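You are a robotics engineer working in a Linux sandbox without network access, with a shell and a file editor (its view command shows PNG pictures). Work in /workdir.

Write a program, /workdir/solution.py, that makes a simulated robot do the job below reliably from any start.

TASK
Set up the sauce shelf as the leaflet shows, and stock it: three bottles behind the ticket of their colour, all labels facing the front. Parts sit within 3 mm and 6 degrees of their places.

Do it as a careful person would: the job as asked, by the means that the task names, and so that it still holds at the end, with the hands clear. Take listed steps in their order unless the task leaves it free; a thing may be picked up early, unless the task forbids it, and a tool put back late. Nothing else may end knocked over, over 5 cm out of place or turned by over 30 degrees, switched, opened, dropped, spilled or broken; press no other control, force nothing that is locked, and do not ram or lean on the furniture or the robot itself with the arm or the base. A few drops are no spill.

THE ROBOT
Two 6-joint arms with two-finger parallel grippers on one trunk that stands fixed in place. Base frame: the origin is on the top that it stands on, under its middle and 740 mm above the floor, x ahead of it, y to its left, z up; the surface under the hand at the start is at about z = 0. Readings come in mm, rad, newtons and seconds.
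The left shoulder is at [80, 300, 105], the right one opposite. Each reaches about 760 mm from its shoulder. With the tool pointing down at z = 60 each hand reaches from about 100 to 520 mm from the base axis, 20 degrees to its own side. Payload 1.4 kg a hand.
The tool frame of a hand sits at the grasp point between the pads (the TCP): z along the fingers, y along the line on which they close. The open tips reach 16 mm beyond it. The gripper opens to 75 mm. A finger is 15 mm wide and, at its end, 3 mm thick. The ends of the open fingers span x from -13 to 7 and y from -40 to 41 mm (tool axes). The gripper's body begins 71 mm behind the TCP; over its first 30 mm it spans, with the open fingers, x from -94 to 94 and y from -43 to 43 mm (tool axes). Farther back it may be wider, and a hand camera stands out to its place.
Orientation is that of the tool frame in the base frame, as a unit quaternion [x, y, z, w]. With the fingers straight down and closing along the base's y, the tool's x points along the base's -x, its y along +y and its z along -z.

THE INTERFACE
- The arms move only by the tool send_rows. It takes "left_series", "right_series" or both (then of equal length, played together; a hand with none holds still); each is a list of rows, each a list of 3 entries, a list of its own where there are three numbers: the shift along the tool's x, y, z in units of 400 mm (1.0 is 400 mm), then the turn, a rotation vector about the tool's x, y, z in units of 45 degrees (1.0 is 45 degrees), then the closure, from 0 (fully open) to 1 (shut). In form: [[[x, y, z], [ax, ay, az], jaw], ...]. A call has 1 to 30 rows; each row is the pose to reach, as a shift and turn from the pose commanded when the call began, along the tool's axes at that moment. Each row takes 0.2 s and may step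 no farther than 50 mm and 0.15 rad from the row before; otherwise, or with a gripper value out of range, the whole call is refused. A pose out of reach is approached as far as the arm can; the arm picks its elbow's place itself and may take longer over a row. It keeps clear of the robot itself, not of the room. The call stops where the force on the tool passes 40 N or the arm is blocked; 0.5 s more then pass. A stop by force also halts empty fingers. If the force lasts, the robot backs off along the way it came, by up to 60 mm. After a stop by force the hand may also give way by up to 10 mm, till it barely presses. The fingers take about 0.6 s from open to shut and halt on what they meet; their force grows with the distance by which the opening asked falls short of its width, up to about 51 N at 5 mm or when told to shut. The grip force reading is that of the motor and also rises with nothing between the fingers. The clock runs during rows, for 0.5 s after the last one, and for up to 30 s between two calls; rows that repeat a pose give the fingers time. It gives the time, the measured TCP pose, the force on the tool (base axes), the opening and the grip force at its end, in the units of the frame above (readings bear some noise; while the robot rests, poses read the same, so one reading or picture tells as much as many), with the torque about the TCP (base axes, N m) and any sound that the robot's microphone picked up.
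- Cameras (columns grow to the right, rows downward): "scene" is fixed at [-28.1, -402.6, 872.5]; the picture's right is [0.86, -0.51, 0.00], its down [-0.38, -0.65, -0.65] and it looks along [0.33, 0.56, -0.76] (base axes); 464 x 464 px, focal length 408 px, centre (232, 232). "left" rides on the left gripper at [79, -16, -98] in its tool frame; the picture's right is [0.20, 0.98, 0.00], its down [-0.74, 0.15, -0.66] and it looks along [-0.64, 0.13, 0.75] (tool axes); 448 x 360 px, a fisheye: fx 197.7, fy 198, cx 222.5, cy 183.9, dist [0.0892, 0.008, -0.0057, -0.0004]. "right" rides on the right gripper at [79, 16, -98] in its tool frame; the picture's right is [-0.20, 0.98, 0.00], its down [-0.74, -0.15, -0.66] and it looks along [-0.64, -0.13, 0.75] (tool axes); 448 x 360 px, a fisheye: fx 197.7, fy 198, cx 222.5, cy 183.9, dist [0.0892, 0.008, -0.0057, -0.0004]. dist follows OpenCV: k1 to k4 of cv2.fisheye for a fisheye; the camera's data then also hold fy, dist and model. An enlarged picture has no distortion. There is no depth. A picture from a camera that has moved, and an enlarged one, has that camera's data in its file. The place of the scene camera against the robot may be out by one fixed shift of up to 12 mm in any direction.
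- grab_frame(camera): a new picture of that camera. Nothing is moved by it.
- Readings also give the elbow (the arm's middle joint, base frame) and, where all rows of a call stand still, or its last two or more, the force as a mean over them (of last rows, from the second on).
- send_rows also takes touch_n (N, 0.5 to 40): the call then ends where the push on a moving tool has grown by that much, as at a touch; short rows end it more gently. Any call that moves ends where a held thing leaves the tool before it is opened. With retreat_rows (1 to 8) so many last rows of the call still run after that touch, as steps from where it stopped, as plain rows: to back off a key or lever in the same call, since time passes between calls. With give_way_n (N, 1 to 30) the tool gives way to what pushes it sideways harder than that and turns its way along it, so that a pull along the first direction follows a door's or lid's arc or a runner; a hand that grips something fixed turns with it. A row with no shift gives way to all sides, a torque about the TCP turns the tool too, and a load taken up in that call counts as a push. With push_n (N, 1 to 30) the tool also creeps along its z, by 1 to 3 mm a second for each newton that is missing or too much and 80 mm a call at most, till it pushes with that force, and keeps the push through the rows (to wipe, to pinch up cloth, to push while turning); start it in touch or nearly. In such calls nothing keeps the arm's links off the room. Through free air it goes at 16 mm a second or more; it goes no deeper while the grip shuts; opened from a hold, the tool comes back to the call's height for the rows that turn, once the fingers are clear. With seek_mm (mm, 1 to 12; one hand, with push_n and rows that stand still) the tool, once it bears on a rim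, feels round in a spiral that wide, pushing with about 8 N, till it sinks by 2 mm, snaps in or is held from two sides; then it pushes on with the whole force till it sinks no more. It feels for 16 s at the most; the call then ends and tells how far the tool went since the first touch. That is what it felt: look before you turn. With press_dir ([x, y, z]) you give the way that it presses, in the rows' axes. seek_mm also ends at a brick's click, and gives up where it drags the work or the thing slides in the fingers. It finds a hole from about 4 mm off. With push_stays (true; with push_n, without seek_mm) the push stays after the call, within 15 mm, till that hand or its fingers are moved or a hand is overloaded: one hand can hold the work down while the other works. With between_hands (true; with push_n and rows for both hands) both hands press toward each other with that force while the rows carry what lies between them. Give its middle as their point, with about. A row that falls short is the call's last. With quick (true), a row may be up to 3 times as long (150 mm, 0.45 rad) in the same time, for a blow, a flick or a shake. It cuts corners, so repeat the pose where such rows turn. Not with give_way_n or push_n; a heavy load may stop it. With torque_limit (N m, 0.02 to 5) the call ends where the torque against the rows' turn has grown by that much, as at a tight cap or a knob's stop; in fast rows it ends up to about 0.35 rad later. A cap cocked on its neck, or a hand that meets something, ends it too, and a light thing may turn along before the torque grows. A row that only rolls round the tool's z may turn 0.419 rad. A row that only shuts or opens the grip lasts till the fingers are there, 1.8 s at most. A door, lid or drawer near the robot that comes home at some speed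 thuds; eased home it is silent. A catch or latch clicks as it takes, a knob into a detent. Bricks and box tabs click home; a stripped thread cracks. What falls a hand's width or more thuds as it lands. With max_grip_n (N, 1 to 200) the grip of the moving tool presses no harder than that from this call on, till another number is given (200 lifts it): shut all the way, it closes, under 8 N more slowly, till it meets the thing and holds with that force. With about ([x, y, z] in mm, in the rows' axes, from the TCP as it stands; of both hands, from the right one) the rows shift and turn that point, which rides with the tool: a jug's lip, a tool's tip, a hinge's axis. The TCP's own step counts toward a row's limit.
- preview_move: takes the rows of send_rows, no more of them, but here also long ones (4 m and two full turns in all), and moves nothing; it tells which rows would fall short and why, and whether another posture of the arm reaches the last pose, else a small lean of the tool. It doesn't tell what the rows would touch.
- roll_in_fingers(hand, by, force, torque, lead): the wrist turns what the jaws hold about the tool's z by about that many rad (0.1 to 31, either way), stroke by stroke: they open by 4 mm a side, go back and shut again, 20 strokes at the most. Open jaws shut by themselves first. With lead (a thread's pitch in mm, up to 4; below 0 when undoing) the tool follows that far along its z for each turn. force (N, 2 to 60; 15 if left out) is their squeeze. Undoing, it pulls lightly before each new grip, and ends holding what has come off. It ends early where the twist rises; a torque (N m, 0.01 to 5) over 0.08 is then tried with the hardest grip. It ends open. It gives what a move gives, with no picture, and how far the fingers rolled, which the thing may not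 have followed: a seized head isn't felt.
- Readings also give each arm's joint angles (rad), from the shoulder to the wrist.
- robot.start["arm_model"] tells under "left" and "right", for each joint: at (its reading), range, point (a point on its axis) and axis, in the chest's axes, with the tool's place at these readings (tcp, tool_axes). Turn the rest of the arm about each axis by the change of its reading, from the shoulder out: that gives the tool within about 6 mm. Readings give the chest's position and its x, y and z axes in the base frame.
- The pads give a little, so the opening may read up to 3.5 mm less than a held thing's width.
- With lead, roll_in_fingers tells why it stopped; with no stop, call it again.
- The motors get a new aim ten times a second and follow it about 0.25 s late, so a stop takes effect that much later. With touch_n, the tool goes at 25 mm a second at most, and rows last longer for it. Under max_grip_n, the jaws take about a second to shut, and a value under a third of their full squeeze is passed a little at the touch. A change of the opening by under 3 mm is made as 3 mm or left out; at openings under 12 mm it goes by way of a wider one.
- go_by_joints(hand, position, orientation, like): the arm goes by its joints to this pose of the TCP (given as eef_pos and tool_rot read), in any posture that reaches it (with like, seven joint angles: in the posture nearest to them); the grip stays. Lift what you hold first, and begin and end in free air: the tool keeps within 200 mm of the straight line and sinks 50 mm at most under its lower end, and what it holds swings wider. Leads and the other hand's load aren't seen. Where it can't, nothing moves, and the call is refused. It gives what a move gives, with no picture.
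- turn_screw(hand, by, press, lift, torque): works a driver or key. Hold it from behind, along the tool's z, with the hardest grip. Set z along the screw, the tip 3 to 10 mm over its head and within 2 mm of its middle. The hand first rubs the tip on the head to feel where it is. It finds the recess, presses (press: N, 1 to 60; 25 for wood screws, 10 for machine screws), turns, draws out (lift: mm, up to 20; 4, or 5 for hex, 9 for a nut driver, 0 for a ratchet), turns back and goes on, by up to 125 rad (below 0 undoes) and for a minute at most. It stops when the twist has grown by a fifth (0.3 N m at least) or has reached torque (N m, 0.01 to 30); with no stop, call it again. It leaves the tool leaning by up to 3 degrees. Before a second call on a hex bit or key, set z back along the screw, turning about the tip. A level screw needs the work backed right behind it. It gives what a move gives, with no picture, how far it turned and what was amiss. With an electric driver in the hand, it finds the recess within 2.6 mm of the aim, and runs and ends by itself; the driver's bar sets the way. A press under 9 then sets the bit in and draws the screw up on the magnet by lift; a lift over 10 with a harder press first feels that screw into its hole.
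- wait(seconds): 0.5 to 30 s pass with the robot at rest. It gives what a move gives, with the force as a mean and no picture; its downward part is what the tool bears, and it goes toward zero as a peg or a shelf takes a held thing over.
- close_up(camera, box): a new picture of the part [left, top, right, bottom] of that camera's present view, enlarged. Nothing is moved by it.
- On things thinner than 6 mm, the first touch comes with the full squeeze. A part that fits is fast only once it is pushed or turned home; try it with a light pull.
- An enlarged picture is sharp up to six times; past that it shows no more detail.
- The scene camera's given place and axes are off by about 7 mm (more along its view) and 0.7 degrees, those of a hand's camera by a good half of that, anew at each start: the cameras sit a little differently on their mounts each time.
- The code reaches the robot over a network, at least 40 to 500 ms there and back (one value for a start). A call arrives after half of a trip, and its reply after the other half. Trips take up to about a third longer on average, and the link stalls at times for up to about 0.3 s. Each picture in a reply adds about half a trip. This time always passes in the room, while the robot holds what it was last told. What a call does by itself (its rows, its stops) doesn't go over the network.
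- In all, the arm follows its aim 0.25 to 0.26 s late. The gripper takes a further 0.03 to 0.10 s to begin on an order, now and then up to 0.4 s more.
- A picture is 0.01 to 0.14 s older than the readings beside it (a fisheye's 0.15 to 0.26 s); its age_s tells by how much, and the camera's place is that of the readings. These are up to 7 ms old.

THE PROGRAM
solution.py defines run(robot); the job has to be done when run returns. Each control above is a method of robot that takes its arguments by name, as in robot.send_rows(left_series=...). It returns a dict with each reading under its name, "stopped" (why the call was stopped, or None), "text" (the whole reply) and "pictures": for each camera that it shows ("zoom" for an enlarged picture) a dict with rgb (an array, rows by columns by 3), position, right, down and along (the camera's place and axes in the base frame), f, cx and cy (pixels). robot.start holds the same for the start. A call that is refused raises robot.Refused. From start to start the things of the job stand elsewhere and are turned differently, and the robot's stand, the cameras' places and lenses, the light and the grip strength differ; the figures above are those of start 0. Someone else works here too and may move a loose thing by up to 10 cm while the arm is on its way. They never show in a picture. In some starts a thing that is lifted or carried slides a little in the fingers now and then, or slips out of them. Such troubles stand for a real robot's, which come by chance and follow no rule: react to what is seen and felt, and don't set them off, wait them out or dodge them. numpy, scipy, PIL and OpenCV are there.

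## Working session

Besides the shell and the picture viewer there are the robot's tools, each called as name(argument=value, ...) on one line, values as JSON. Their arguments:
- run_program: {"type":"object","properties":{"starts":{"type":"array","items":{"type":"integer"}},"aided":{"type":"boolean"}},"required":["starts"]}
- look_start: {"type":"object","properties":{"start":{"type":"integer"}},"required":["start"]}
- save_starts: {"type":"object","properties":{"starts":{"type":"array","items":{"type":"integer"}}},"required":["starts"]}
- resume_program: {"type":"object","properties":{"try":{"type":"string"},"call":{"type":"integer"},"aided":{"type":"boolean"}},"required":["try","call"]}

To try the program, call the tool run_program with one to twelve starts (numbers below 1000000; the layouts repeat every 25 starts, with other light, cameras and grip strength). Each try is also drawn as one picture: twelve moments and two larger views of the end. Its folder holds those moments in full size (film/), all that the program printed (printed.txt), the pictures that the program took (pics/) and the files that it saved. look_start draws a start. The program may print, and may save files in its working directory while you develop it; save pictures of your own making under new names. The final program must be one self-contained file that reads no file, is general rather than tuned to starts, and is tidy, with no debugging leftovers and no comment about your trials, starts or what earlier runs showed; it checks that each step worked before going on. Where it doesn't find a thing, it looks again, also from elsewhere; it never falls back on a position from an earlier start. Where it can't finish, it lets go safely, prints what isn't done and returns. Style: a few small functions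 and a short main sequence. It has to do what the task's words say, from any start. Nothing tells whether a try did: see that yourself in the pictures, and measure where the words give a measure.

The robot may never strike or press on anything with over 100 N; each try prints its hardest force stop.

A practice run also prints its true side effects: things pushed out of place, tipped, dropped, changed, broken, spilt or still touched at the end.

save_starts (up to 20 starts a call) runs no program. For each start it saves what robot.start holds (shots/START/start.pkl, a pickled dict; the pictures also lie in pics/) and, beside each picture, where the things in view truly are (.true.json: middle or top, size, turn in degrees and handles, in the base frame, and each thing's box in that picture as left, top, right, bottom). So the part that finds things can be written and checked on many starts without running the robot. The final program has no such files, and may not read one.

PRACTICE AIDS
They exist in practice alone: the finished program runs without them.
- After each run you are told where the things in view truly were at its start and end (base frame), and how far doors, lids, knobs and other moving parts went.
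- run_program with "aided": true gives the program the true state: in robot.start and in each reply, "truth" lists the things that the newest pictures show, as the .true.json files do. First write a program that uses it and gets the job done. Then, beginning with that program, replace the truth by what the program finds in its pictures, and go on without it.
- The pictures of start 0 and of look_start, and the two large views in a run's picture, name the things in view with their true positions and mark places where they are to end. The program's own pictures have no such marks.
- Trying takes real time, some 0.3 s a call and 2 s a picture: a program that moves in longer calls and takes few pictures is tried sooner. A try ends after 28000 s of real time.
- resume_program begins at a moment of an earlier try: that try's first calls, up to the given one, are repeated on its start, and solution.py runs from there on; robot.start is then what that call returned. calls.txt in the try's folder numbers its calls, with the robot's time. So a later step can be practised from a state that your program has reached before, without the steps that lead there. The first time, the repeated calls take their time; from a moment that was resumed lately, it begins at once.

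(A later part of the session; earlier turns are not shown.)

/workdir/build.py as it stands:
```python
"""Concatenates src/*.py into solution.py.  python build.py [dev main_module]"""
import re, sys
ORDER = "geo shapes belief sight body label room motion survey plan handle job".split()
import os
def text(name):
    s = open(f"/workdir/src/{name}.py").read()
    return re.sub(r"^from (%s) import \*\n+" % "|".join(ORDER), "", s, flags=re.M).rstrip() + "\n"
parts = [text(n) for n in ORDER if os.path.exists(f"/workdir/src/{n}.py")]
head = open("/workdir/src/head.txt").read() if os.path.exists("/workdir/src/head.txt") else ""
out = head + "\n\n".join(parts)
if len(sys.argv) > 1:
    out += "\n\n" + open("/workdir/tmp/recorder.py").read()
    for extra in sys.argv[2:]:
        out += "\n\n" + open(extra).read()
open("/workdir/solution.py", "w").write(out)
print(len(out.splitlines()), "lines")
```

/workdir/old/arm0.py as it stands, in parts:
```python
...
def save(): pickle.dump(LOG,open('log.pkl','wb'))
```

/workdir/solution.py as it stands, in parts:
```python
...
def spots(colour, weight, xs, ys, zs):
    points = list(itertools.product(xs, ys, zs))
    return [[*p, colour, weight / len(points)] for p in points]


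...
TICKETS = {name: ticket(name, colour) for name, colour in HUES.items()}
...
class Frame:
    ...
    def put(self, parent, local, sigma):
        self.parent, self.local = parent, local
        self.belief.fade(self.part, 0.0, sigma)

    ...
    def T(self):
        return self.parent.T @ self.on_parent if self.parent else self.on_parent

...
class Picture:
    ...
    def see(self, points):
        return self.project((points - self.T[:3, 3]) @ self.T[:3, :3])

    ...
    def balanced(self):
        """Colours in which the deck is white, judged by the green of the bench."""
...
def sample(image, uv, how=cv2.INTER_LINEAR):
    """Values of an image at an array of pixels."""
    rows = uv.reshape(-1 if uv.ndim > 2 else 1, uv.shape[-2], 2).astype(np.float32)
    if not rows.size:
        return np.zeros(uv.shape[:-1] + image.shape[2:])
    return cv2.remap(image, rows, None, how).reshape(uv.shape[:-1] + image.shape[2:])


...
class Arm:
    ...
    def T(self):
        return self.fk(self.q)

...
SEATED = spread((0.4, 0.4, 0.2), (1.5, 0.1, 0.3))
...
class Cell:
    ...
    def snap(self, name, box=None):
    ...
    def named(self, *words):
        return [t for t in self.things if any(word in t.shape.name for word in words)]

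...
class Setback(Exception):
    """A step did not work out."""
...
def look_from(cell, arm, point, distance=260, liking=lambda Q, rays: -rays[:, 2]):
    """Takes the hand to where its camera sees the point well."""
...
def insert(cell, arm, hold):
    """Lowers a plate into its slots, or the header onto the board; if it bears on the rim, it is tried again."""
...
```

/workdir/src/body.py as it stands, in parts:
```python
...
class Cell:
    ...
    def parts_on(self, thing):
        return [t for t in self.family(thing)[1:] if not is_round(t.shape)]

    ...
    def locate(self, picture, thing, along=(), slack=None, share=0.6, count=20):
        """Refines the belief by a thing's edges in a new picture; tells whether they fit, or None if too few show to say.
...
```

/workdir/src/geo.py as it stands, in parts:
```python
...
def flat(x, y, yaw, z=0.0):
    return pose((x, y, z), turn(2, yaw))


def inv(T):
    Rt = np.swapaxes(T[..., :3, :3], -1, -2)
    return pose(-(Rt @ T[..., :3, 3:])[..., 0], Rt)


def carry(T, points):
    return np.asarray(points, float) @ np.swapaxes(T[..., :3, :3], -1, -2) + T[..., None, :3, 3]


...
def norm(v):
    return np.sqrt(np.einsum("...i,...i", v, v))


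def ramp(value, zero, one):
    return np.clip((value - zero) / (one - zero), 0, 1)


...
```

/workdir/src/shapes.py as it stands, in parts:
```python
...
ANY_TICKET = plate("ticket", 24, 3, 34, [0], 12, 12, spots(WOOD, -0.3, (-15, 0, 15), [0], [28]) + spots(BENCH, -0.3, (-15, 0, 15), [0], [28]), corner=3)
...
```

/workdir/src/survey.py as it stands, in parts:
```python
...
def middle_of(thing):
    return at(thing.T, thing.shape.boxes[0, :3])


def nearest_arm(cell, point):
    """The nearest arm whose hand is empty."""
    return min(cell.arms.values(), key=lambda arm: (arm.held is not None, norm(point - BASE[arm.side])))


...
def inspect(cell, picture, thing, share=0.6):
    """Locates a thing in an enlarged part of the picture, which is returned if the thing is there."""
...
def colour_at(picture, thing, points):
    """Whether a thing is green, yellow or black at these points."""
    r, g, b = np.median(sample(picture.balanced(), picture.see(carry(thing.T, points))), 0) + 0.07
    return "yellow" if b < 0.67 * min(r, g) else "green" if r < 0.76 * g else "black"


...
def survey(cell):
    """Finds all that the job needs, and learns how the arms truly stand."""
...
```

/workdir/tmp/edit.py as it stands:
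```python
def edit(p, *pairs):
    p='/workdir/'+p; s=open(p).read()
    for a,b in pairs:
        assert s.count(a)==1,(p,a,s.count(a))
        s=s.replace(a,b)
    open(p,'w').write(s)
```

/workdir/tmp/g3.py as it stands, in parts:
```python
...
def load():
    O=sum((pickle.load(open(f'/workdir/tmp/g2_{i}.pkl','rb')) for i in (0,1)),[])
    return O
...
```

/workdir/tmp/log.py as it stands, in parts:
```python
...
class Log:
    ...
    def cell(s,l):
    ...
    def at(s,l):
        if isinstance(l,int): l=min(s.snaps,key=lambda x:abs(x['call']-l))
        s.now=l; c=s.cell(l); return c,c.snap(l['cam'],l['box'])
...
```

```bash
cd /workdir; sed -n 1,236p src/survey.py; sed -n 268,280p src/survey.py
```

```text
from motion import *

ALL_YAWS = rad(np.arange(0, 360, 5))


def fixed(*boxes):
    return np.eye(4), np.array(boxes)


def corners_of(thing):
    return carry(thing.T, outline(thing.shape))


def middle_of(thing):
    return at(thing.T, thing.shape.boxes[0, :3])


def nearest_arm(cell, point):
    """The nearest arm whose hand is empty."""
    return min(cell.arms.values(), key=lambda arm: (arm.held is not None, norm(point - BASE[arm.side])))


def taken_by(cell, margin, but=None):
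    """A test of which points of the bench lie near the robot, the leaflet or a known thing."""
    solids = [(t.T, t.shape.boxes) for t in cell.things if t.parent is None and t is not but] + [cell.bounds["leaflet"]]

    def taken(points):
        near = [distances(points + [0, 0, 10], *solid) < margin for solid in solids]
        return np.any(near + [norm(points - base) < 80 for base in BASE.values()] + [points[:, 0] < 70], 0)
    return taken


def sweep(cell):
    """Pans both raised arms over the bench; returns the pictures."""
    pictures = []
    for arm in (cell.arms["right"], cell.arms["left"]):
        follow(cell, cell.other(arm), [PARKED[cell.other(arm).side]])
        for share in (-0.9, -0.2, 0.4, 1.0):
            follow(cell, arm, [PARKED[arm.side] * [share, 1, 1, 1, 1, 1]])
            pictures.append(cell.snap(arm.side))
            if arm.side == "left" and share in (-0.9, 1.0):
                pictures.append(cell.snap("scene"))
    return pictures


def redraw(cell, pictures):
    """Brings the places that pictures were taken from up to date with the belief."""
    for picture in pictures:
        arm = picture.camera.parent
        hand = arm.fk(picture.read + cell.belief.x[arm.offset]) if arm else np.eye(4)
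        picture.T = hand @ picture.camera.on_parent


def best_turn(cell, picture, thing, T, turns, sigma):
    """Tries the thing at T in several turns, and takes the one whose edges fit the picture."""
    shares = []
    for yaw in turns:
        thing.put(None, T @ flat(0, 0, yaw), sigma)
        match = cell.match(picture, thing, cell.parts_on(thing))
        shares.append(match.share * (match.count > 40))
    thing.put(None, T @ flat(0, 0, turns[np.argmax(shares)]), sigma)
    return cell.locate(picture, thing, cell.parts_on(thing))


def find_block(cell, pictures, thing, turns, sigma, middle=(300, 150), span=560, yaws=ALL_YAWS):
    """Finds the deck, the rack or the ticket holder by its colours, and makes sure by a close look."""
    for _, T in likely_places(pictures, cell.spots_of(thing), middle, span, yaws, 6, 3, 90, taken_by(cell, 12, thing)):
        thing.put(None, T, sigma)
        arm = nearest_arm(cell, T[:3, 3])
        for distance in (260, 320):
            if look_from(cell, arm, middle_of(thing), distance):
                pictures.append(cell.snap(arm.side))
                if best_turn(cell, pictures[-1], thing, T, turns, sigma):
                    return
    raise Setback(f"the {thing.shape.name} was not found")


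def calibrate(cell, arm, pictures, things):
    """Learns the arm's joint errors and camera mount from views of the deck with the wrist bent each way."""
    for wrist in ((0.0, 0.0), (0.5, 1.2), (-0.5, 1.2), (-0.5, -1.2), (0.5, -1.2), (0.0, 0.0)):
        if look_from(cell, arm, middle_of(cell.deck), 280, lambda Q, rays: -rays[:, 2] - abs(Q[:, 4:] - wrist).sum(1)):
            pictures.append(cell.snap(arm.side))
            for thing in things:
                cell.locate(pictures[-1], thing, cell.parts_on(thing), count=100)


def find_leaflet(cell, pictures):
    """Finds the leaflet, which tells where the room ends."""
    middle = cell.deck.T[:2, 3] + [200, 0]
    (_, T), = likely_places(pictures, LEAFLET.spots, middle, 200, rad(np.arange(-120, -59, 3)), 6)
    stand = LEAFLET.boxes + [0, -8, 0, 5, 0, 0, 0]
    beside = LEAFLET.boxes + [850, 0, 0, 280, 0, 0, 0]
    cell.bounds["leaflet"] = T, stand
    cell.bounds["next leaflet"] = flat(max(T[0, 3], 530), T[1, 3], -np.pi / 2), beside
    cell.bounds["back wall"] = fixed(box((T[0, 3] + 160, -900, 0), (1400, 1400, 900)))


def find_side_wall(cell, pictures):
    """Finds where the bench ends beyond the rack."""
    least = at(cell.rack.T, (0, IN_RACK["board"], 0))[1] + 160
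    points = np.array([[(x, least + y, 0) for y in range(-40, 200, 5)] for x in range(0, 500, 20)])
    views = [sample(p.colours()[BENCH] * p.clear, p.see(points)) > 0.5 for p in pictures if p.name == "left"]
    beyond = 5 * np.percentile(np.cumprod(views, 2).sum(2).max(0), 80) - 50
    cell.bounds["side wall"] = fixed(box((-600, least + max(beyond, 0), 0), (1400, 1400, 900)))


def away(cell, shape):
    """A thing that is yet to be found."""
    return cell.add(shape, None, flat(0, 0, 0, -900), np.zeros(6))


def find_fixtures(cell, pictures):
    cell.bounds["mast"] = fixed(box((-65, -50, 0), (50, 50, 700), 50))
    cell.bounds["unseen"] = fixed(box((170, -900, 0), (900, 900, 130)), box((60, -200, 0), (200, 220, 130)))
    cell.bounds["leaflet"] = fixed(box((500, -900, 0), (900, 900, 260)))
    cell.deck, cell.rack, cell.holder = (away(cell, shape) for shape in (DECK, RACK, HOLDER))
    for y in IN_RACK["divider"]:
        cell.add(DIVIDER, cell.rack, flat(0, y, 0, RACK_TOP), SEATED)
    for shape, z in ((FENCE, RACK_TOP), (HEADER, 5.0), (BOARD, RACK_TOP)):
        cell.add(shape, cell.rack, flat(0, IN_RACK[shape.name], 0, z), SEATED)
    for x in IN_HOLDER:
        cell.add(ANY_TICKET, cell.holder, flat(x, 0, 0, HOLDER_TOP), SEATED)
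    (_, T), = likely_places(pictures, cell.spots_of(cell.rack), (300, 200), 560, ALL_YAWS, 8)
    cell.rack.put(None, T, on_bench(15, 4))
    cell.bounds["side wall"] = fixed(box((-600, at(T, (0, IN_RACK["board"], 0))[1] + 165, 0), (1400, 1400, 900)))
    cell.bounds["rack"] = T, np.array([box((-110, 95, 0), (110, 125, 185))])
    find_block(cell, pictures, cell.deck, rad([0, 90, 180, 270]), spread((15, 15, 0), (0, 0, 4)))
    find_leaflet(cell, pictures)
    calibrate(cell, cell.arms["left"], pictures, [cell.deck])
    redraw(cell, pictures)
    find_block(cell, pictures, cell.rack, [0.0, np.pi], on_bench(10, 3))
    del cell.bounds["rack"]
    calibrate(cell, cell.arms["right"], pictures, [cell.deck, cell.rack])
    cell.locate(cell.snap("scene"), cell.deck)
    redraw(cell, pictures)
    find_leaflet(cell, pictures)
    find_side_wall(cell, pictures)
    find_block(cell, pictures, cell.holder, [0.0], on_bench(6, 3))


def inspect(cell, picture, thing, share=0.6):
    """Locates a thing in an enlarged part of the picture, which is returned if the thing is there."""
    zoom = cell.zoom(picture.name, np.vstack([corners_of(t) for t in cell.family(thing)]))
    if not cell.locate(zoom, thing, cell.parts_on(thing), share=share):
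        return None
    if is_round(thing.shape):
        read_label(cell, zoom, thing)
    picture.T = zoom.T
    return zoom


def colour_at(picture, thing, points):
    """Whether a thing is green, yellow or black at these points."""
    r, g, b = np.median(sample(picture.balanced(), picture.see(carry(thing.T, points))), 0) + 0.07
    return "yellow" if b < 0.67 * min(r, g) else "green" if r < 0.76 * g else "black"


def read_tickets(cell, pictures):
    """Finds out each ticket's colour, and turns its frame so that the print is on its front."""
    arm, across = nearest_arm(cell, middle_of(cell.holder)), cell.holder.T[:3, 1]
    band, face = TICKETS["green"].spots[:, :3], np.array(spots(0, 1, (-18, -10, -4, 6, 18), [0], (6, 14, 20)))[:, :3]
    for side in np.array([1, 1, -1, 1]) * np.sign(across[0]):
        if not look_from(cell, arm, middle_of(cell.holder), 240, lambda Q, rays: 2 * side * rays @ across):
            continue
        pictures.append(cell.snap(arm.side))
        zoom, tickets = inspect(cell, pictures[-1], cell.holder), cell.named("ticket")
        names = [colour_at(zoom, ticket, band) for ticket in tickets] if zoom else []
        if set(names) == set(TICKETS):
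            for ticket, name in zip(tickets, names):
                colours = sample(zoom.balanced(), zoom.see(carry(ticket.T, face)))
                printed = np.ptp(np.percentile(np.log(colours[:, 2] / colours[:, 1].clip(0.02) + 0.1), (15, 85))) > 0.5
                turned = printed == (at(inv(ticket.T), zoom.T[:3, 3])[1] > 0)
                ticket.shape = TICKETS[name]
                ticket.put(cell.holder, ticket.local @ flat(0, 0, np.pi * turned), SEATED)
            return
    raise Setback("the tickets could not be told apart")


def in_sight(cell, point, eyes, thing):
    """From which of the eyes the other things leave a point of a thing in view."""
    others = [t for t in cell.things if t is not thing and norm(t.T[:2, 3] - point[:2]) < 260]
    return ~np.any([behind(eyes, point, t.T, t.shape.boxes, 5.0) for t in others] + [eyes[:, 2] < 0], 0)


def confirm_bottle(cell, picture, bottle):
    """Keeps a bottle that may be there if a close look shows its cap, else forgets it."""
    zoom = inspect(cell, picture, bottle, share=0.68)
    twice = any(norm(other.T[:2, 3] - bottle.T[:2, 3]) < 48 for other in cell.named("bottle") if other is not bottle)
    if zoom and not twice:
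        bottle.shape = BOTTLES[colour_at(zoom, bottle, np.outer(np.arange(94, 112, 2), UP))]
    else:
        cell.remove(bottle)


def well_seen(cell, picture, bottle):
    around = {t: inv(bottle.T) @ t.T for t in cell.things}
    C = inv(picture.T) @ bottle.T
    return norm(at(C, (0, 0, 110))) < 300 and len(edges_in_view(picture, [bottle], C, around)) > 56


def overlook(cell, pictures, aims):
    for aim in aims:
        arm = nearest_arm(cell, np.r_[aim, 0] - [0, 60, 0])
        if look_from(cell, arm, (*aim, 100), 230):
            pictures.append(cell.snap(arm.side))


def find_bottles(cell, pictures, middle, span):
    """Looks for the bottles that are missing, by their caps."""
    for attempt in range(4):
        redraw(cell, pictures)
        taken, maybe = taken_by(cell, 20), []
        for shape in BOTTLES.values():
            missing = 3 - len(cell.named(shape.name))
            if missing > 0:
                places = likely_places(pictures, shape.spots, middle, span, [0.0], 3, missing + attempt // 2, 45, taken)
                maybe += [cell.add(shape, None, T, on_bench(6, 1)) for _, T in places]
        while maybe:
            first, side = max(maybe, key=lambda b: b.T[1, 3]), turn(2, (0, 1, -1, 0.5)[attempt])[:, 0]
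            point = at(first.T, (0, 0, 90))
            arm = nearest_arm(cell, point - [0, 80, 0])
            look_from(cell, arm, point, 220, lambda Q, rays: rays @ side - 3 * abs(rays[:, 2] + 0.75))
            pictures.append(cell.snap(arm.side))
            for bottle in [b for b in maybe if b is first or well_seen(cell, pictures[-1], b)]:
                maybe.remove(bottle)
                confirm_bottle(cell, pictures[-1], bottle)


def search_bottles(cell, pictures):
    """Looks all over the bench beside the deck, if any bottles are missing."""
    if len(cell.named("bottle")) < 3 * len(BOTTLES):
        y = cell.deck.T[1, 3]
        overlook(cell, pictures, [(300, y - 180), (330, y - 330), (480, y - 280)])
        find_bottles(cell, pictures, (380, y - 150), 420)



def survey(cell):
    """Finds all that the job needs, and learns how the arms truly stand."""
    cell.things, pictures = [], sweep(cell)
    find_fixtures(cell, pictures)
    read_tickets(cell, pictures)
    for _ in range(3):
        search_bottles(cell, pictures)
    redraw(cell, pictures)
    map_clutter(cell, pictures)
```

```bash
cd /workdir; for s in 300 301 302 303 304 305 306 307 308 309 310 311; do echo $s $(ls runs/033_start$s/pics | grep 'zoom.png' | sort -n | head -3); done; python - <<'E'
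import glob, os, numpy as np
from PIL import Image, ImageDraw
ims=[]
for s in range(300,312):
    z=sorted(glob.glob(f'/workdir/runs/033_start{s}/pics/*_zoom.png'),key=lambda p:int(os.path.basename(p).split('_')[0]))[0]
    im=Image.open(z).convert('RGB'); im.thumbnail((400,300)); c=Image.new('RGB',(400,300)); c.paste(im); ImageDraw.Draw(c).text((2,2),f"{s} {os.path.basename(z)}",fill='red'); ims.append(c)
M=Image.new('RGB',(1600,900))
for i,im in enumerate(ims): M.paste(im,(400*(i%4),300*(i//4)))
M.save('/workdir/tmp/tk.png')
E
```

```text
300 083_zoom.png 103_zoom.png 104_zoom.png
301 086_zoom.png 103_zoom.png 104_zoom.png
302 081_zoom.png 084_zoom.png 088_zoom.png
303 086_zoom.png 101_zoom.png 105_zoom.png
304 086_zoom.png 101_zoom.png 102_zoom.png
305 089_zoom.png 105_zoom.png 106_zoom.png
306 085_zoom.png 099_zoom.png 100_zoom.png
307 084_zoom.png 100_zoom.png 101_zoom.png
308 083_zoom.png 094_zoom.png 095_zoom.png
309 088_zoom.png 099_zoom.png 100_zoom.png
310 083_zoom.png 094_zoom.png 095_zoom.png
311 081_zoom.png 099_zoom.png 100_zoom.png
```

View /workdir/tmp/tk.png

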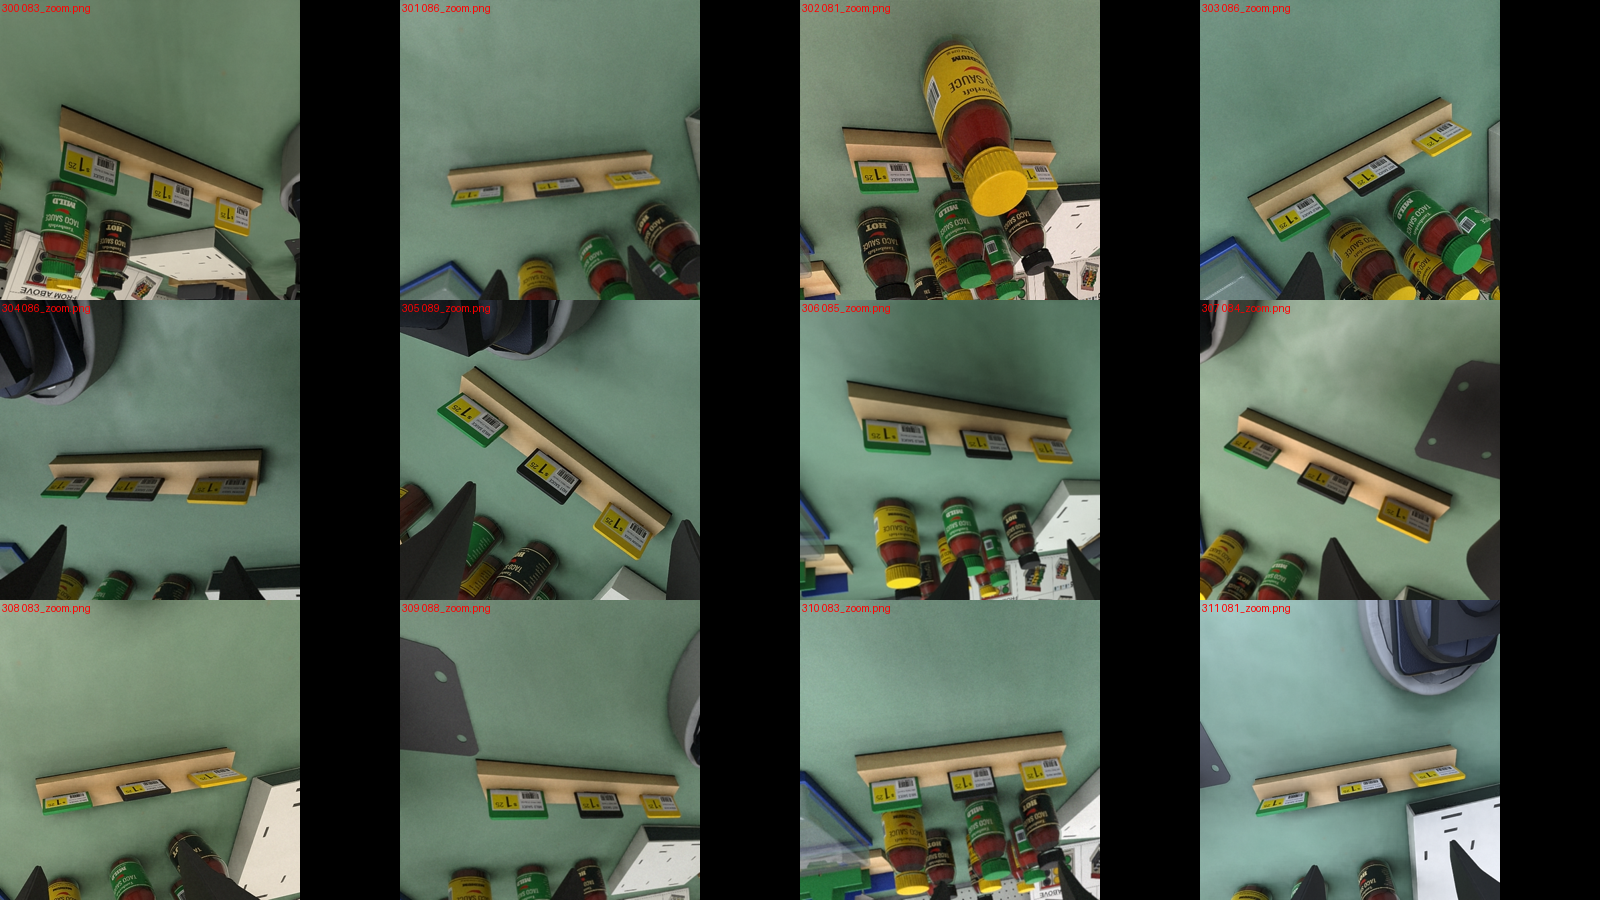

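```bash
cd /workdir; python - <<'E'
import glob, os, numpy as np
from PIL import Image, ImageDraw
P='/workdir/runs/033_start302/pics/'
zs=sorted(glob.glob(P+'*_zoom.png'),key=lambda p:int(os.path.basename(p).split('_')[0]))
sel=zs[:3]+zs[-5:]
M=Image.new('RGB',(1792,896))
for i,z in enumerate(sel):
    im=Image.open(z).convert('RGB'); print(im.size); im.thumbnail((448,448)); ImageDraw.Draw(im).text((2,2),os.path.basename(z),fill='red'); M.paste(im,(448*(i%4),448*(i//4)))
M.save('/workdir/tmp/tk.png')
E
sed -n 85,100p src/shapes.py; sed -n 140,159p src/shapes.py; grep -n "def spots" -A8 src/shapes.py; grep -n "def plate" -A16 src/shapes.py
```

```text
(448, 448)
(448, 448)
(448, 448)
(448, 448)
(448, 448)
(448, 448)
(448, 448)
(448, 448)
    edges = [e for e in shape.edges if e[2] < top - 0.1]
    for face in np.array([(0, -1, 0), (0, 1, 0)]):
        slope = (rise * face + (thick - tip) * UP) / np.hypot(rise, thick - tip)
        for middle, *rest in ((thick * face + top * UP, face, slope, SMOOTH), (tip * face + (top + rise) * UP, slope, UP, SHARP)):
            edges += edge(middle - (half, 0, 0), middle + (half, 0, 0), *rest, 6)
    return shape._replace(edges=np.array(edges), boxes=np.vstack([shape.boxes, box((-half, -tip, top), (half, tip, top + rise))]))


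def ticket(name, colour):
    return plate(name + " ticket", 24, 3, 34, [0], 12, 12, spots(colour, 1, (-18, -9, 0, 9, 18), [0], [31]), corner=3)


def bottle(name, colour):
    around = np.arange(0, 360, 12)
    body = [e for e in prism(arc(0, 0, 25.25, np.arange(0, 360, 6)), 20, 68, 6) if e[12] == SMOOTH]
    ring = [e for e in prism(arc(0, 0, 19.2, around), 99.2, 101, 4) if e[2] < 99.3]
               [(x, y, 15, 4) for x in (-50, 50) for y in IN_RACK["divider"]]
               + [(x, IN_RACK[part], *size) for x in (-64, 64) for part, size in (("fence", (17, 4)), ("board", (33, 6)))]
               + [(0, IN_RACK["header"], 205, 13)],
               spots(WOOD, 1, (-102, 102), (-118, -80, -40, 0, 88, 118), [RACK_TOP])
               + spots(WOOD, 0.3, (-50, 0, 50), [-120], [RACK_TOP])
               + spots(WOOD, -0.5, (-135, 135), (-110, -50, 10, 70), [16])
               + spots(WOOD, -0.3, (-80, 0, 80), [-150], [16]))
HOLDER = slotted("holder", 105.5, -16, 16, HOLDER_TOP, [(x, 0, 25, 4) for x in IN_HOLDER],
                 spots(WOOD, 1, (-100, -45, -33, 33, 45, 100), (-9, 0, 9), [HOLDER_TOP])
                 + spots(BENCH, 0.6, (-100, -39, 39, 100), (-40, 40), [10])
                 + spots(BENCH, 0.3, (-120, 120), [0], [10]))
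DIVIDER = plate("divider", 76, 3, 46, (-50, 50), 7, 12, spots(DARK, 0.2, (-65, -30, 0, 30, 65), [0], (15, 35)), corner=10)
FENCE = plate("fence", 100, 3, 40, (-64, 64), 8, 12, spots(RED, 0.2, (-90, -45, 0, 45, 90), [0], [38]), rail=5)
BOARD = wedged(plate("board", 97, 5, BOARD_TOP - 4, (-64, 64), 16, 24, spots(BENCH, -0.3, (-85, 0, 85), [0], (60, 135))), 4, 1)
HEADER = plate("header", 102, 12, 50, [], 0, 0, spots(RED, 0.5, (-92, -45, 0, 45, 92), [0], [48]))
TICKETS = {name: ticket(name, colour) for name, colour in HUES.items()}
ANY_TICKET = plate("ticket", 24, 3, 34, [0], 12, 12, spots(WOOD, -0.3, (-15, 0, 15), [0], [28]) + spots(BENCH, -0.3, (-15, 0, 15), [0], [28]), corner=3)
BOTTLES = {name: bottle(name, colour) for name, colour in HUES.items()}
LEAFLET = leaflet()
WEIGHTS = {"divider": 0.3, "fence": 0.3, "board": 1.2, "header": 0.8, **{b.name: 2.5 for b in BOTTLES.values()}}
19:def spots(colour, weight, xs, ys, zs):
20-    points = list(itertools.product(xs, ys, zs))
21-    return [[*p, colour, weight / len(points)] for p in points]
22-
23-
24-def edge(a, b, n1, n2, kind, step):
25-    length = norm(b - a)
26-    count = max(1, round(length / step))
27-    return [[*(a + (b - a) * (i + 0.5) / count), *(b - a) / length, *n1, *n2, kind] for i in range(count)]
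66:def plate(name, half, thick, height, tabs, tab_half, tab, colours, corner=0.0, rail=0.0):
67-    """An upright plate; its origin is in the middle of the edge that it rests on."""
68-    foot = [(x + dx * tab_half, -dz * tab) for x in tabs for dx, dz in ((-1, 0), (-1, 1), (1, 1), (1, 0))]
69-    top = [(half, height - rail), (-half, height - rail)]
70-    if corner:
71-        top = arc(half - corner, height - corner, corner, [0, 22, 45, 68, 90])
72-        top += [(-x, z) for x, z in top[::-1]]
73-    edges = prism([(-half, 0)] + foot + [(half, 0)] + top, -thick / 2, thick / 2, min(6, half / 8), UPRIGHT)
74-    edges = [e for e in edges if (e[2] > 3 - tab or not tab) and not (rail and e[2] >= height - rail)]
75-    if rail:
76-        edges += prism(rectangle(-half, height - rail, half, height), -2, 2, 6, UPRIGHT)
77-    boxes = [box((-half, -thick / 2, 0), (half, thick / 2, height))]
78-    boxes += [box((x - tab_half, -thick / 2, -tab), (x + tab_half, thick / 2, 0)) for x in tabs]
79-    return Shape(name, np.array(boxes), np.array(edges), np.array(colours))
80-
81-
82-def wedged(shape, rise, tip):
```

View /workdir/tmp/tk.png

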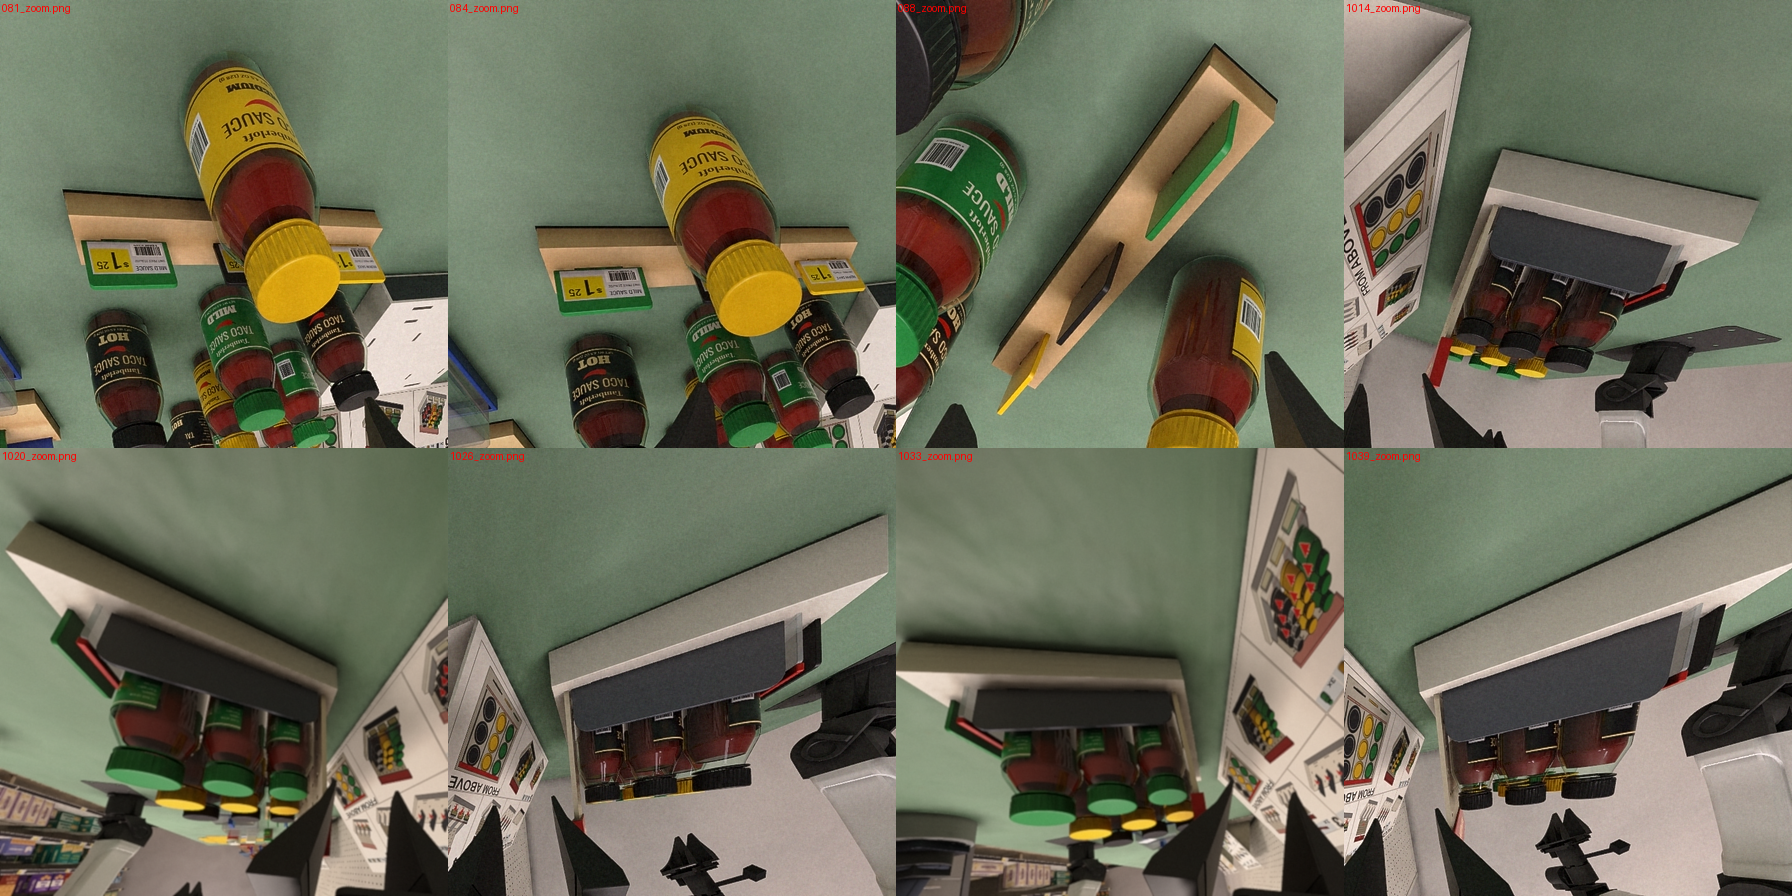

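```bash
cd /workdir; cp -r src old/src_run033; cp solution.py old/solution_run033.py; python - <<'E'
import sys; sys.path.insert(0,'tmp')
from edit import edit
s=open('src/survey.py').read()
a=s.index('def read_tickets'); b=s.index('def in_sight')
new='''def print_side(picture, ticket):
    """Above zero if a ticket's print seems to face along its y, else below; zero if it is seen edge on."""
    face = np.array(spots(0, 1, (-18, -10, -4, 6, 18), [0], (6, 14, 20)))[:, :3]
    colours, eye = sample(picture.balanced(), picture.see(carry(ticket.T, face))), at(inv(ticket.T), picture.T[:3, 3])
    printed = np.ptp(np.percentile(np.log(colours[:, 2] / colours[:, 1].clip(0.02) + 0.1), (15, 85))) > 0.5
    return np.sign(eye[1]) * ramp(abs(eye[1]) / norm(eye), 0.1, 0.4) * (1.0 if printed else -0.6)


def read_tickets(cell, pictures):
    """Finds out each ticket's colour, and turns their frames so that the print is on the front; they all face one way."""
    arm, across, facing = nearest_arm(cell, middle_of(cell.holder)), cell.holder.T[:3, 1], 0.0
    tickets, names = cell.named("ticket"), None
    for side in np.array([1, 1, -1, 1, -1]) * np.sign(across[0]):
        if look_from(cell, arm, middle_of(cell.holder), 240, lambda Q, rays: 2 * side * rays @ across):
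            pictures.append(cell.snap(arm.side))
            zoom = inspect(cell, pictures[-1], cell.holder)
            seen = [colour_at(zoom, ticket, TICKETS["green"].spots[:, :3]) for ticket in tickets if zoom]
            facing += sum(print_side(zoom, ticket) for ticket in tickets if zoom)
            names = names or set(seen) == set(TICKETS) and seen
        if names and abs(facing) > 0.7:
            break
    if not names:
        raise Setback("the tickets could not be told apart")
    for ticket, name in zip(tickets, names):
        ticket.shape = TICKETS[name]
        ticket.put(cell.holder, ticket.local @ flat(0, 0, np.pi * (facing > 0)), SEATED)


'''
s=s[:a]+new+s[b:]
s=s.replace('420)\n\n\n\ndef survey','420)\n\n\ndef survey')
open('src/survey.py','w').write(s)
E
grep -n "def ramp" -A3 src/geo.py; grep -n "__len__\|__bool__" src/*.py; for r in runs/03[0-2]_start*; do echo -n "$(basename $r | sed 's/_start/:/')=$(wc -l < $r/calls.txt) "; done; echo; grep -n "read_tickets\|survey" tmp/mock.py | head; sed -n 1,60p tmp/log.py
```

```text
71:def ramp(value, zero, one):
72-    return np.clip((value - zero) / (one - zero), 0, 1)
73-
74-
030:130=881 031:200=875 031:202=806 031:203=988 031:205=1061 031:208=892 031:209=963 031:213=891 031:215=1194 031:217=948 031:219=1091 031:222=1390 031:223=964 032:205=1506 032:208=1011 032:213=1119 032:215=1469 032:219=960 032:222=2315 032:226=997 032:229=977 032:231=1143 032:235=915 032:239=874 032:241=915 
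import pickle,sys,json,time,glob,os
sys.path[:0]=['/workdir/tmp','/workdir/src']
from dev import overlay,truth,xyy,true_frames,Image,mont
import importlib
for _m in 'survey plan handle job'.split():
    if os.path.exists(f'/workdir/src/{_m}.py'): globals().update({k:v for k,v in vars(importlib.import_module(_m)).items() if not k.startswith('__')})
SHAPES={s.name:s for s in [DECK,RACK,HOLDER,DIVIDER,FENCE,BOARD,HEADER,ANY_TICKET,*TICKETS.values(),*BOTTLES.values()]}
SHAPES['ticket holder']=HOLDER
class Log:
    def __init__(s,run):
        run=run if '/' in run else glob.glob(f'/workdir/runs/{run}')[0]; s.run=run; s.L=[]; s.number=int(run.split('start')[-1].split('_')[0])
        with open(run+'/log.pkl','rb') as f:
            try:
                while True: s.L.append(pickle.load(f))
            except (EOFError,pickle.UnpicklingError): pass
        s.start=s.L[0]['reply']; s.snaps=[l for l in s.L if l['kind']=='snap']; s.calls={l['call']:l for l in s.L if l['kind']=='call'}
    def grab_frame(s,camera,**k): return {'pictures':{camera:s.now['data'],'zoom':s.now['data']}}
    close_up=grab_frame
    def cell(s,l):
        c=Cell(s); S=l['state']; c.belief.x,c.belief.P=S['x'].copy(),S['P'].copy(); c.bounds=dict(S['bounds'])
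        for d in S['things']:
            f=Frame(Belief(),None,d['local'],np.zeros(6)); f.belief,f.shape,f.part,f.local=c.belief,SHAPES[d['name']],d['part'],d['local']; vars(f).update(d['extra']); c.things.append(f)
        for f,d in zip(c.things,S['things']): f.parent=None if d['parent'] is None else c.arms[d['parent']] if isinstance(d['parent'],str) else c.things[d['parent']]
        for k,d in S['cams'].items(): c.cameras[k].white=d['white']; c.cameras[k].local=d['local']; vars(c.cameras[k]).update(d['extra'])
        for k,d in S['arms'].items(): a=c.arms[k]; vars(a).update(d); a.held=None if d['held'] is None else c.things[d['held']]
        for a in c.arms.values(): a.grasp=a.grasp and Grasp(*a.grasp)
        for f,d in zip(c.things,S['things']): f.home=d.get('home') and Place(None if d['home'][0] is None else c.things[d['home'][0]],d['home'][1])
        for n,sh in(('deck',DECK),('rack',RACK),('holder',HOLDER)): setattr(c,n,next((t for t in c.things if t.shape is sh),None))
        return c
    def at(s,l):
        if isinstance(l,int): l=min(s.snaps,key=lambda x:abs(x['call']-l))
        s.now=l; c=s.cell(l); return c,c.snap(l['cam'],l['box'])
    def end(s): return s.cell([l for l in s.L if 'state' in l][-1])
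def show(run,calls,out='/workdir/tmp/a.png',cols=4,size=448,lines=True):
    G=Log(run); ims=[]
    for l in G.snaps:
        if calls[0]<=l['call']<=calls[1] if isinstance(calls,tuple) else l['call'] in calls:
            c,p=G.at(l); ims.append((l['call'],overlay(c,p,k=max(1,size//440),mask=False) if lines else p.rgb))
    mont(ims[:cols*4],out,cols=cols,size=size)
if __name__=='__main__':
    a=sys.argv[2]; calls=tuple(map(int,a.split('-'))) if '-' in a else list(map(int,a.split(',')))
    show(sys.argv[1],calls,cols=int(sys.argv[3]) if len(sys.argv)>3 else 4,size=int(sys.argv[4]) if len(sys.argv)>4 else 448,lines=len(sys.argv)<=5)
```

```bash
cd /workdir; cat > tmp/tk.py <<'E'
import sys; sys.path.insert(0,'/workdir/tmp')
from log import *
for r in sorted(glob.glob('/workdir/runs/'+sys.argv[1])):
    G=Log(r); zs=[l for l in G.snaps if l['box'] is not None]
    out=[]
    for l in zs[:4]:
        c,p=G.at(l)
        ts=c.named('ticket')
        if any(t.shape is not ANY_TICKET for t in ts): break
        ok=c.locate(p,c.holder,c.parts_on(c.holder),share=0.6)
        v=[round(float(print_side(p,t)*-np.sign(t.T[0,1])),2) for t in ts]
        out.append((l['call'],ok,[colour_at(p,t,TICKETS['green'].spots[:,:3])[0] for t in ts],v))
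    print(r.split('/')[-1],out,flush=True)
E
(timeout 100 python tmp/tk.py '031_*' &  timeout 100 python tmp/tk.py '032_*'; wait)
```

```text
031_start200 [(67, True, ['y', 'b', 'g'], [1.0, 1.0, 1.0])]
032_start205 [(68, True, ['y', 'b', 'g'], [1.0, 1.0, 1.0])]
031_start202 [(65, True, ['y', 'y', 'g'], [1.0, -0.6, 1.0]), (68, True, ['y', 'b', 'g'], [1.0, 1.0, 1.0])]
032_start208 [(65, True, ['g', 'b', 'y'], [0.94, 0.9, 0.78])]
031_start203 [(67, True, ['y', 'b', 'g'], [1.0, 1.0, 1.0])]
032_start213 [(73, True, ['g', 'b', 'y'], [1.0, 1.0, 1.0])]
031_start205 [(68, True, ['y', 'b', 'g'], [1.0, 1.0, 1.0])]
031_start208 [(64, True, ['y', 'b', 'g'], [0.53, 0.67, 0.79])]
032_start215 [(66, True, ['g', 'b', 'y'], [1.0, 1.0, 1.0])]
031_start209 [(64, True, ['y', 'b', 'g'], [0.64, 0.8, 0.94])]
032_start219 [(65, True, ['g', 'b', 'y'], [1.0, 1.0, 1.0])]
031_start213 [(73, True, ['y', 'b', 'g'], [1.0, 1.0, 1.0])]
031_start215 [(66, True, ['g', 'b', 'y'], [1.0, 1.0, 1.0])]
032_start222 [(68, True, ['y', 'b', 'g'], [1.0, 1.0, 1.0])]
032_start226 [(66, True, ['g', 'b', 'y'], [1.0, 0.86, 0.67])]
031_start217 [(66, True, ['y', 'b', 'g'], [1.0, 1.0, 1.0])]
031_start219 [(64, True, ['y', 'b', 'g'], [1.0, 1.0, 1.0])]
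032_start229 [(70, True, ['g', 'b', 'y'], [1.0, 1.0, 1.0])]
031_start222 [(65, True, ['g', 'b', 'y'], [1.0, 1.0, 1.0])]
032_start231 [(66, True, ['y', 'b', 'g'], [1.0, 1.0, 1.0])]
031_start223 [(65, True, ['g', 'b', 'y'], [0.79, 0.58, 0.42])]
032_start235 [(66, True, ['g', 'b', 'y'], [1.0, 1.0, 1.0])]
032_start239 [(68, True, ['g', 'b', 'y'], [1.0, 1.0, 1.0])]
032_start241 [(68, True, ['g', 'b', 'y'], [0.75, 0.8, 0.77])]
```

```bash
cd /workdir; python build.py; cat > tmp/last.py <<'E'
import glob, os, sys, json, numpy as np
from PIL import Image, ImageDraw
def pick(run, deck):
    """the late zooms that see the shelf best from the front right and from the right"""
    x,y,w=deck; c,s=np.cos(np.radians(w)),np.sin(np.radians(w)); R=np.array([[c,-s,0],[s,c,0],[0,0,1]]); mid=np.array([x,y,90])
    zs=sorted(glob.glob(run+'/pics/*_zoom.png'),key=lambda p:int(os.path.basename(p).split('_')[0]))[-9:]
    out=[]
    for want in ((0.5,-0.55,0.67),(0,-0.8,0.6)):
        def sc(z):
            j=json.load(open(z[:-3]+'json')); d=R.T@(np.array(j['position'])-mid); return d@want/np.linalg.norm(d)-0.5*(np.linalg.norm(d)>600)
        z=max([z for z in zs if z not in out],key=sc); out.append(z)
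    return out
def upright(z):
    j=json.load(open(z[:-3]+'json')); a=np.degrees(np.arctan2(j['right'][2],-j['down'][2]))
    return Image.open(z).convert('RGB').rotate(a,Image.BICUBIC)
rows=[l.split('|')[0].split() for l in open(sys.argv[2])][int(sys.argv[3]):int(sys.argv[4])]
M=Image.new('RGB',(1792,448*((len(rows)+1)//2)))
for i,r in enumerate(rows):
    for k,z in enumerate(pick(f'/workdir/runs/{sys.argv[1]}_start{r[0]}',list(map(float,r[1:])))):
        im=upright(z); ImageDraw.Draw(im).text((2,2),r[0]+' '+os.path.basename(z),fill='red'); M.paste(im,(448*(2*(i%2)+k),448*(i//2)))
M.save(sys.argv[5])
E
python tmp/last.py 033 tmp/end033.txt 0 6 tmp/l1.png; python tmp/last.py 033 tmp/end033.txt 6 12 tmp/l2.png
```

```text
2593 lines
```

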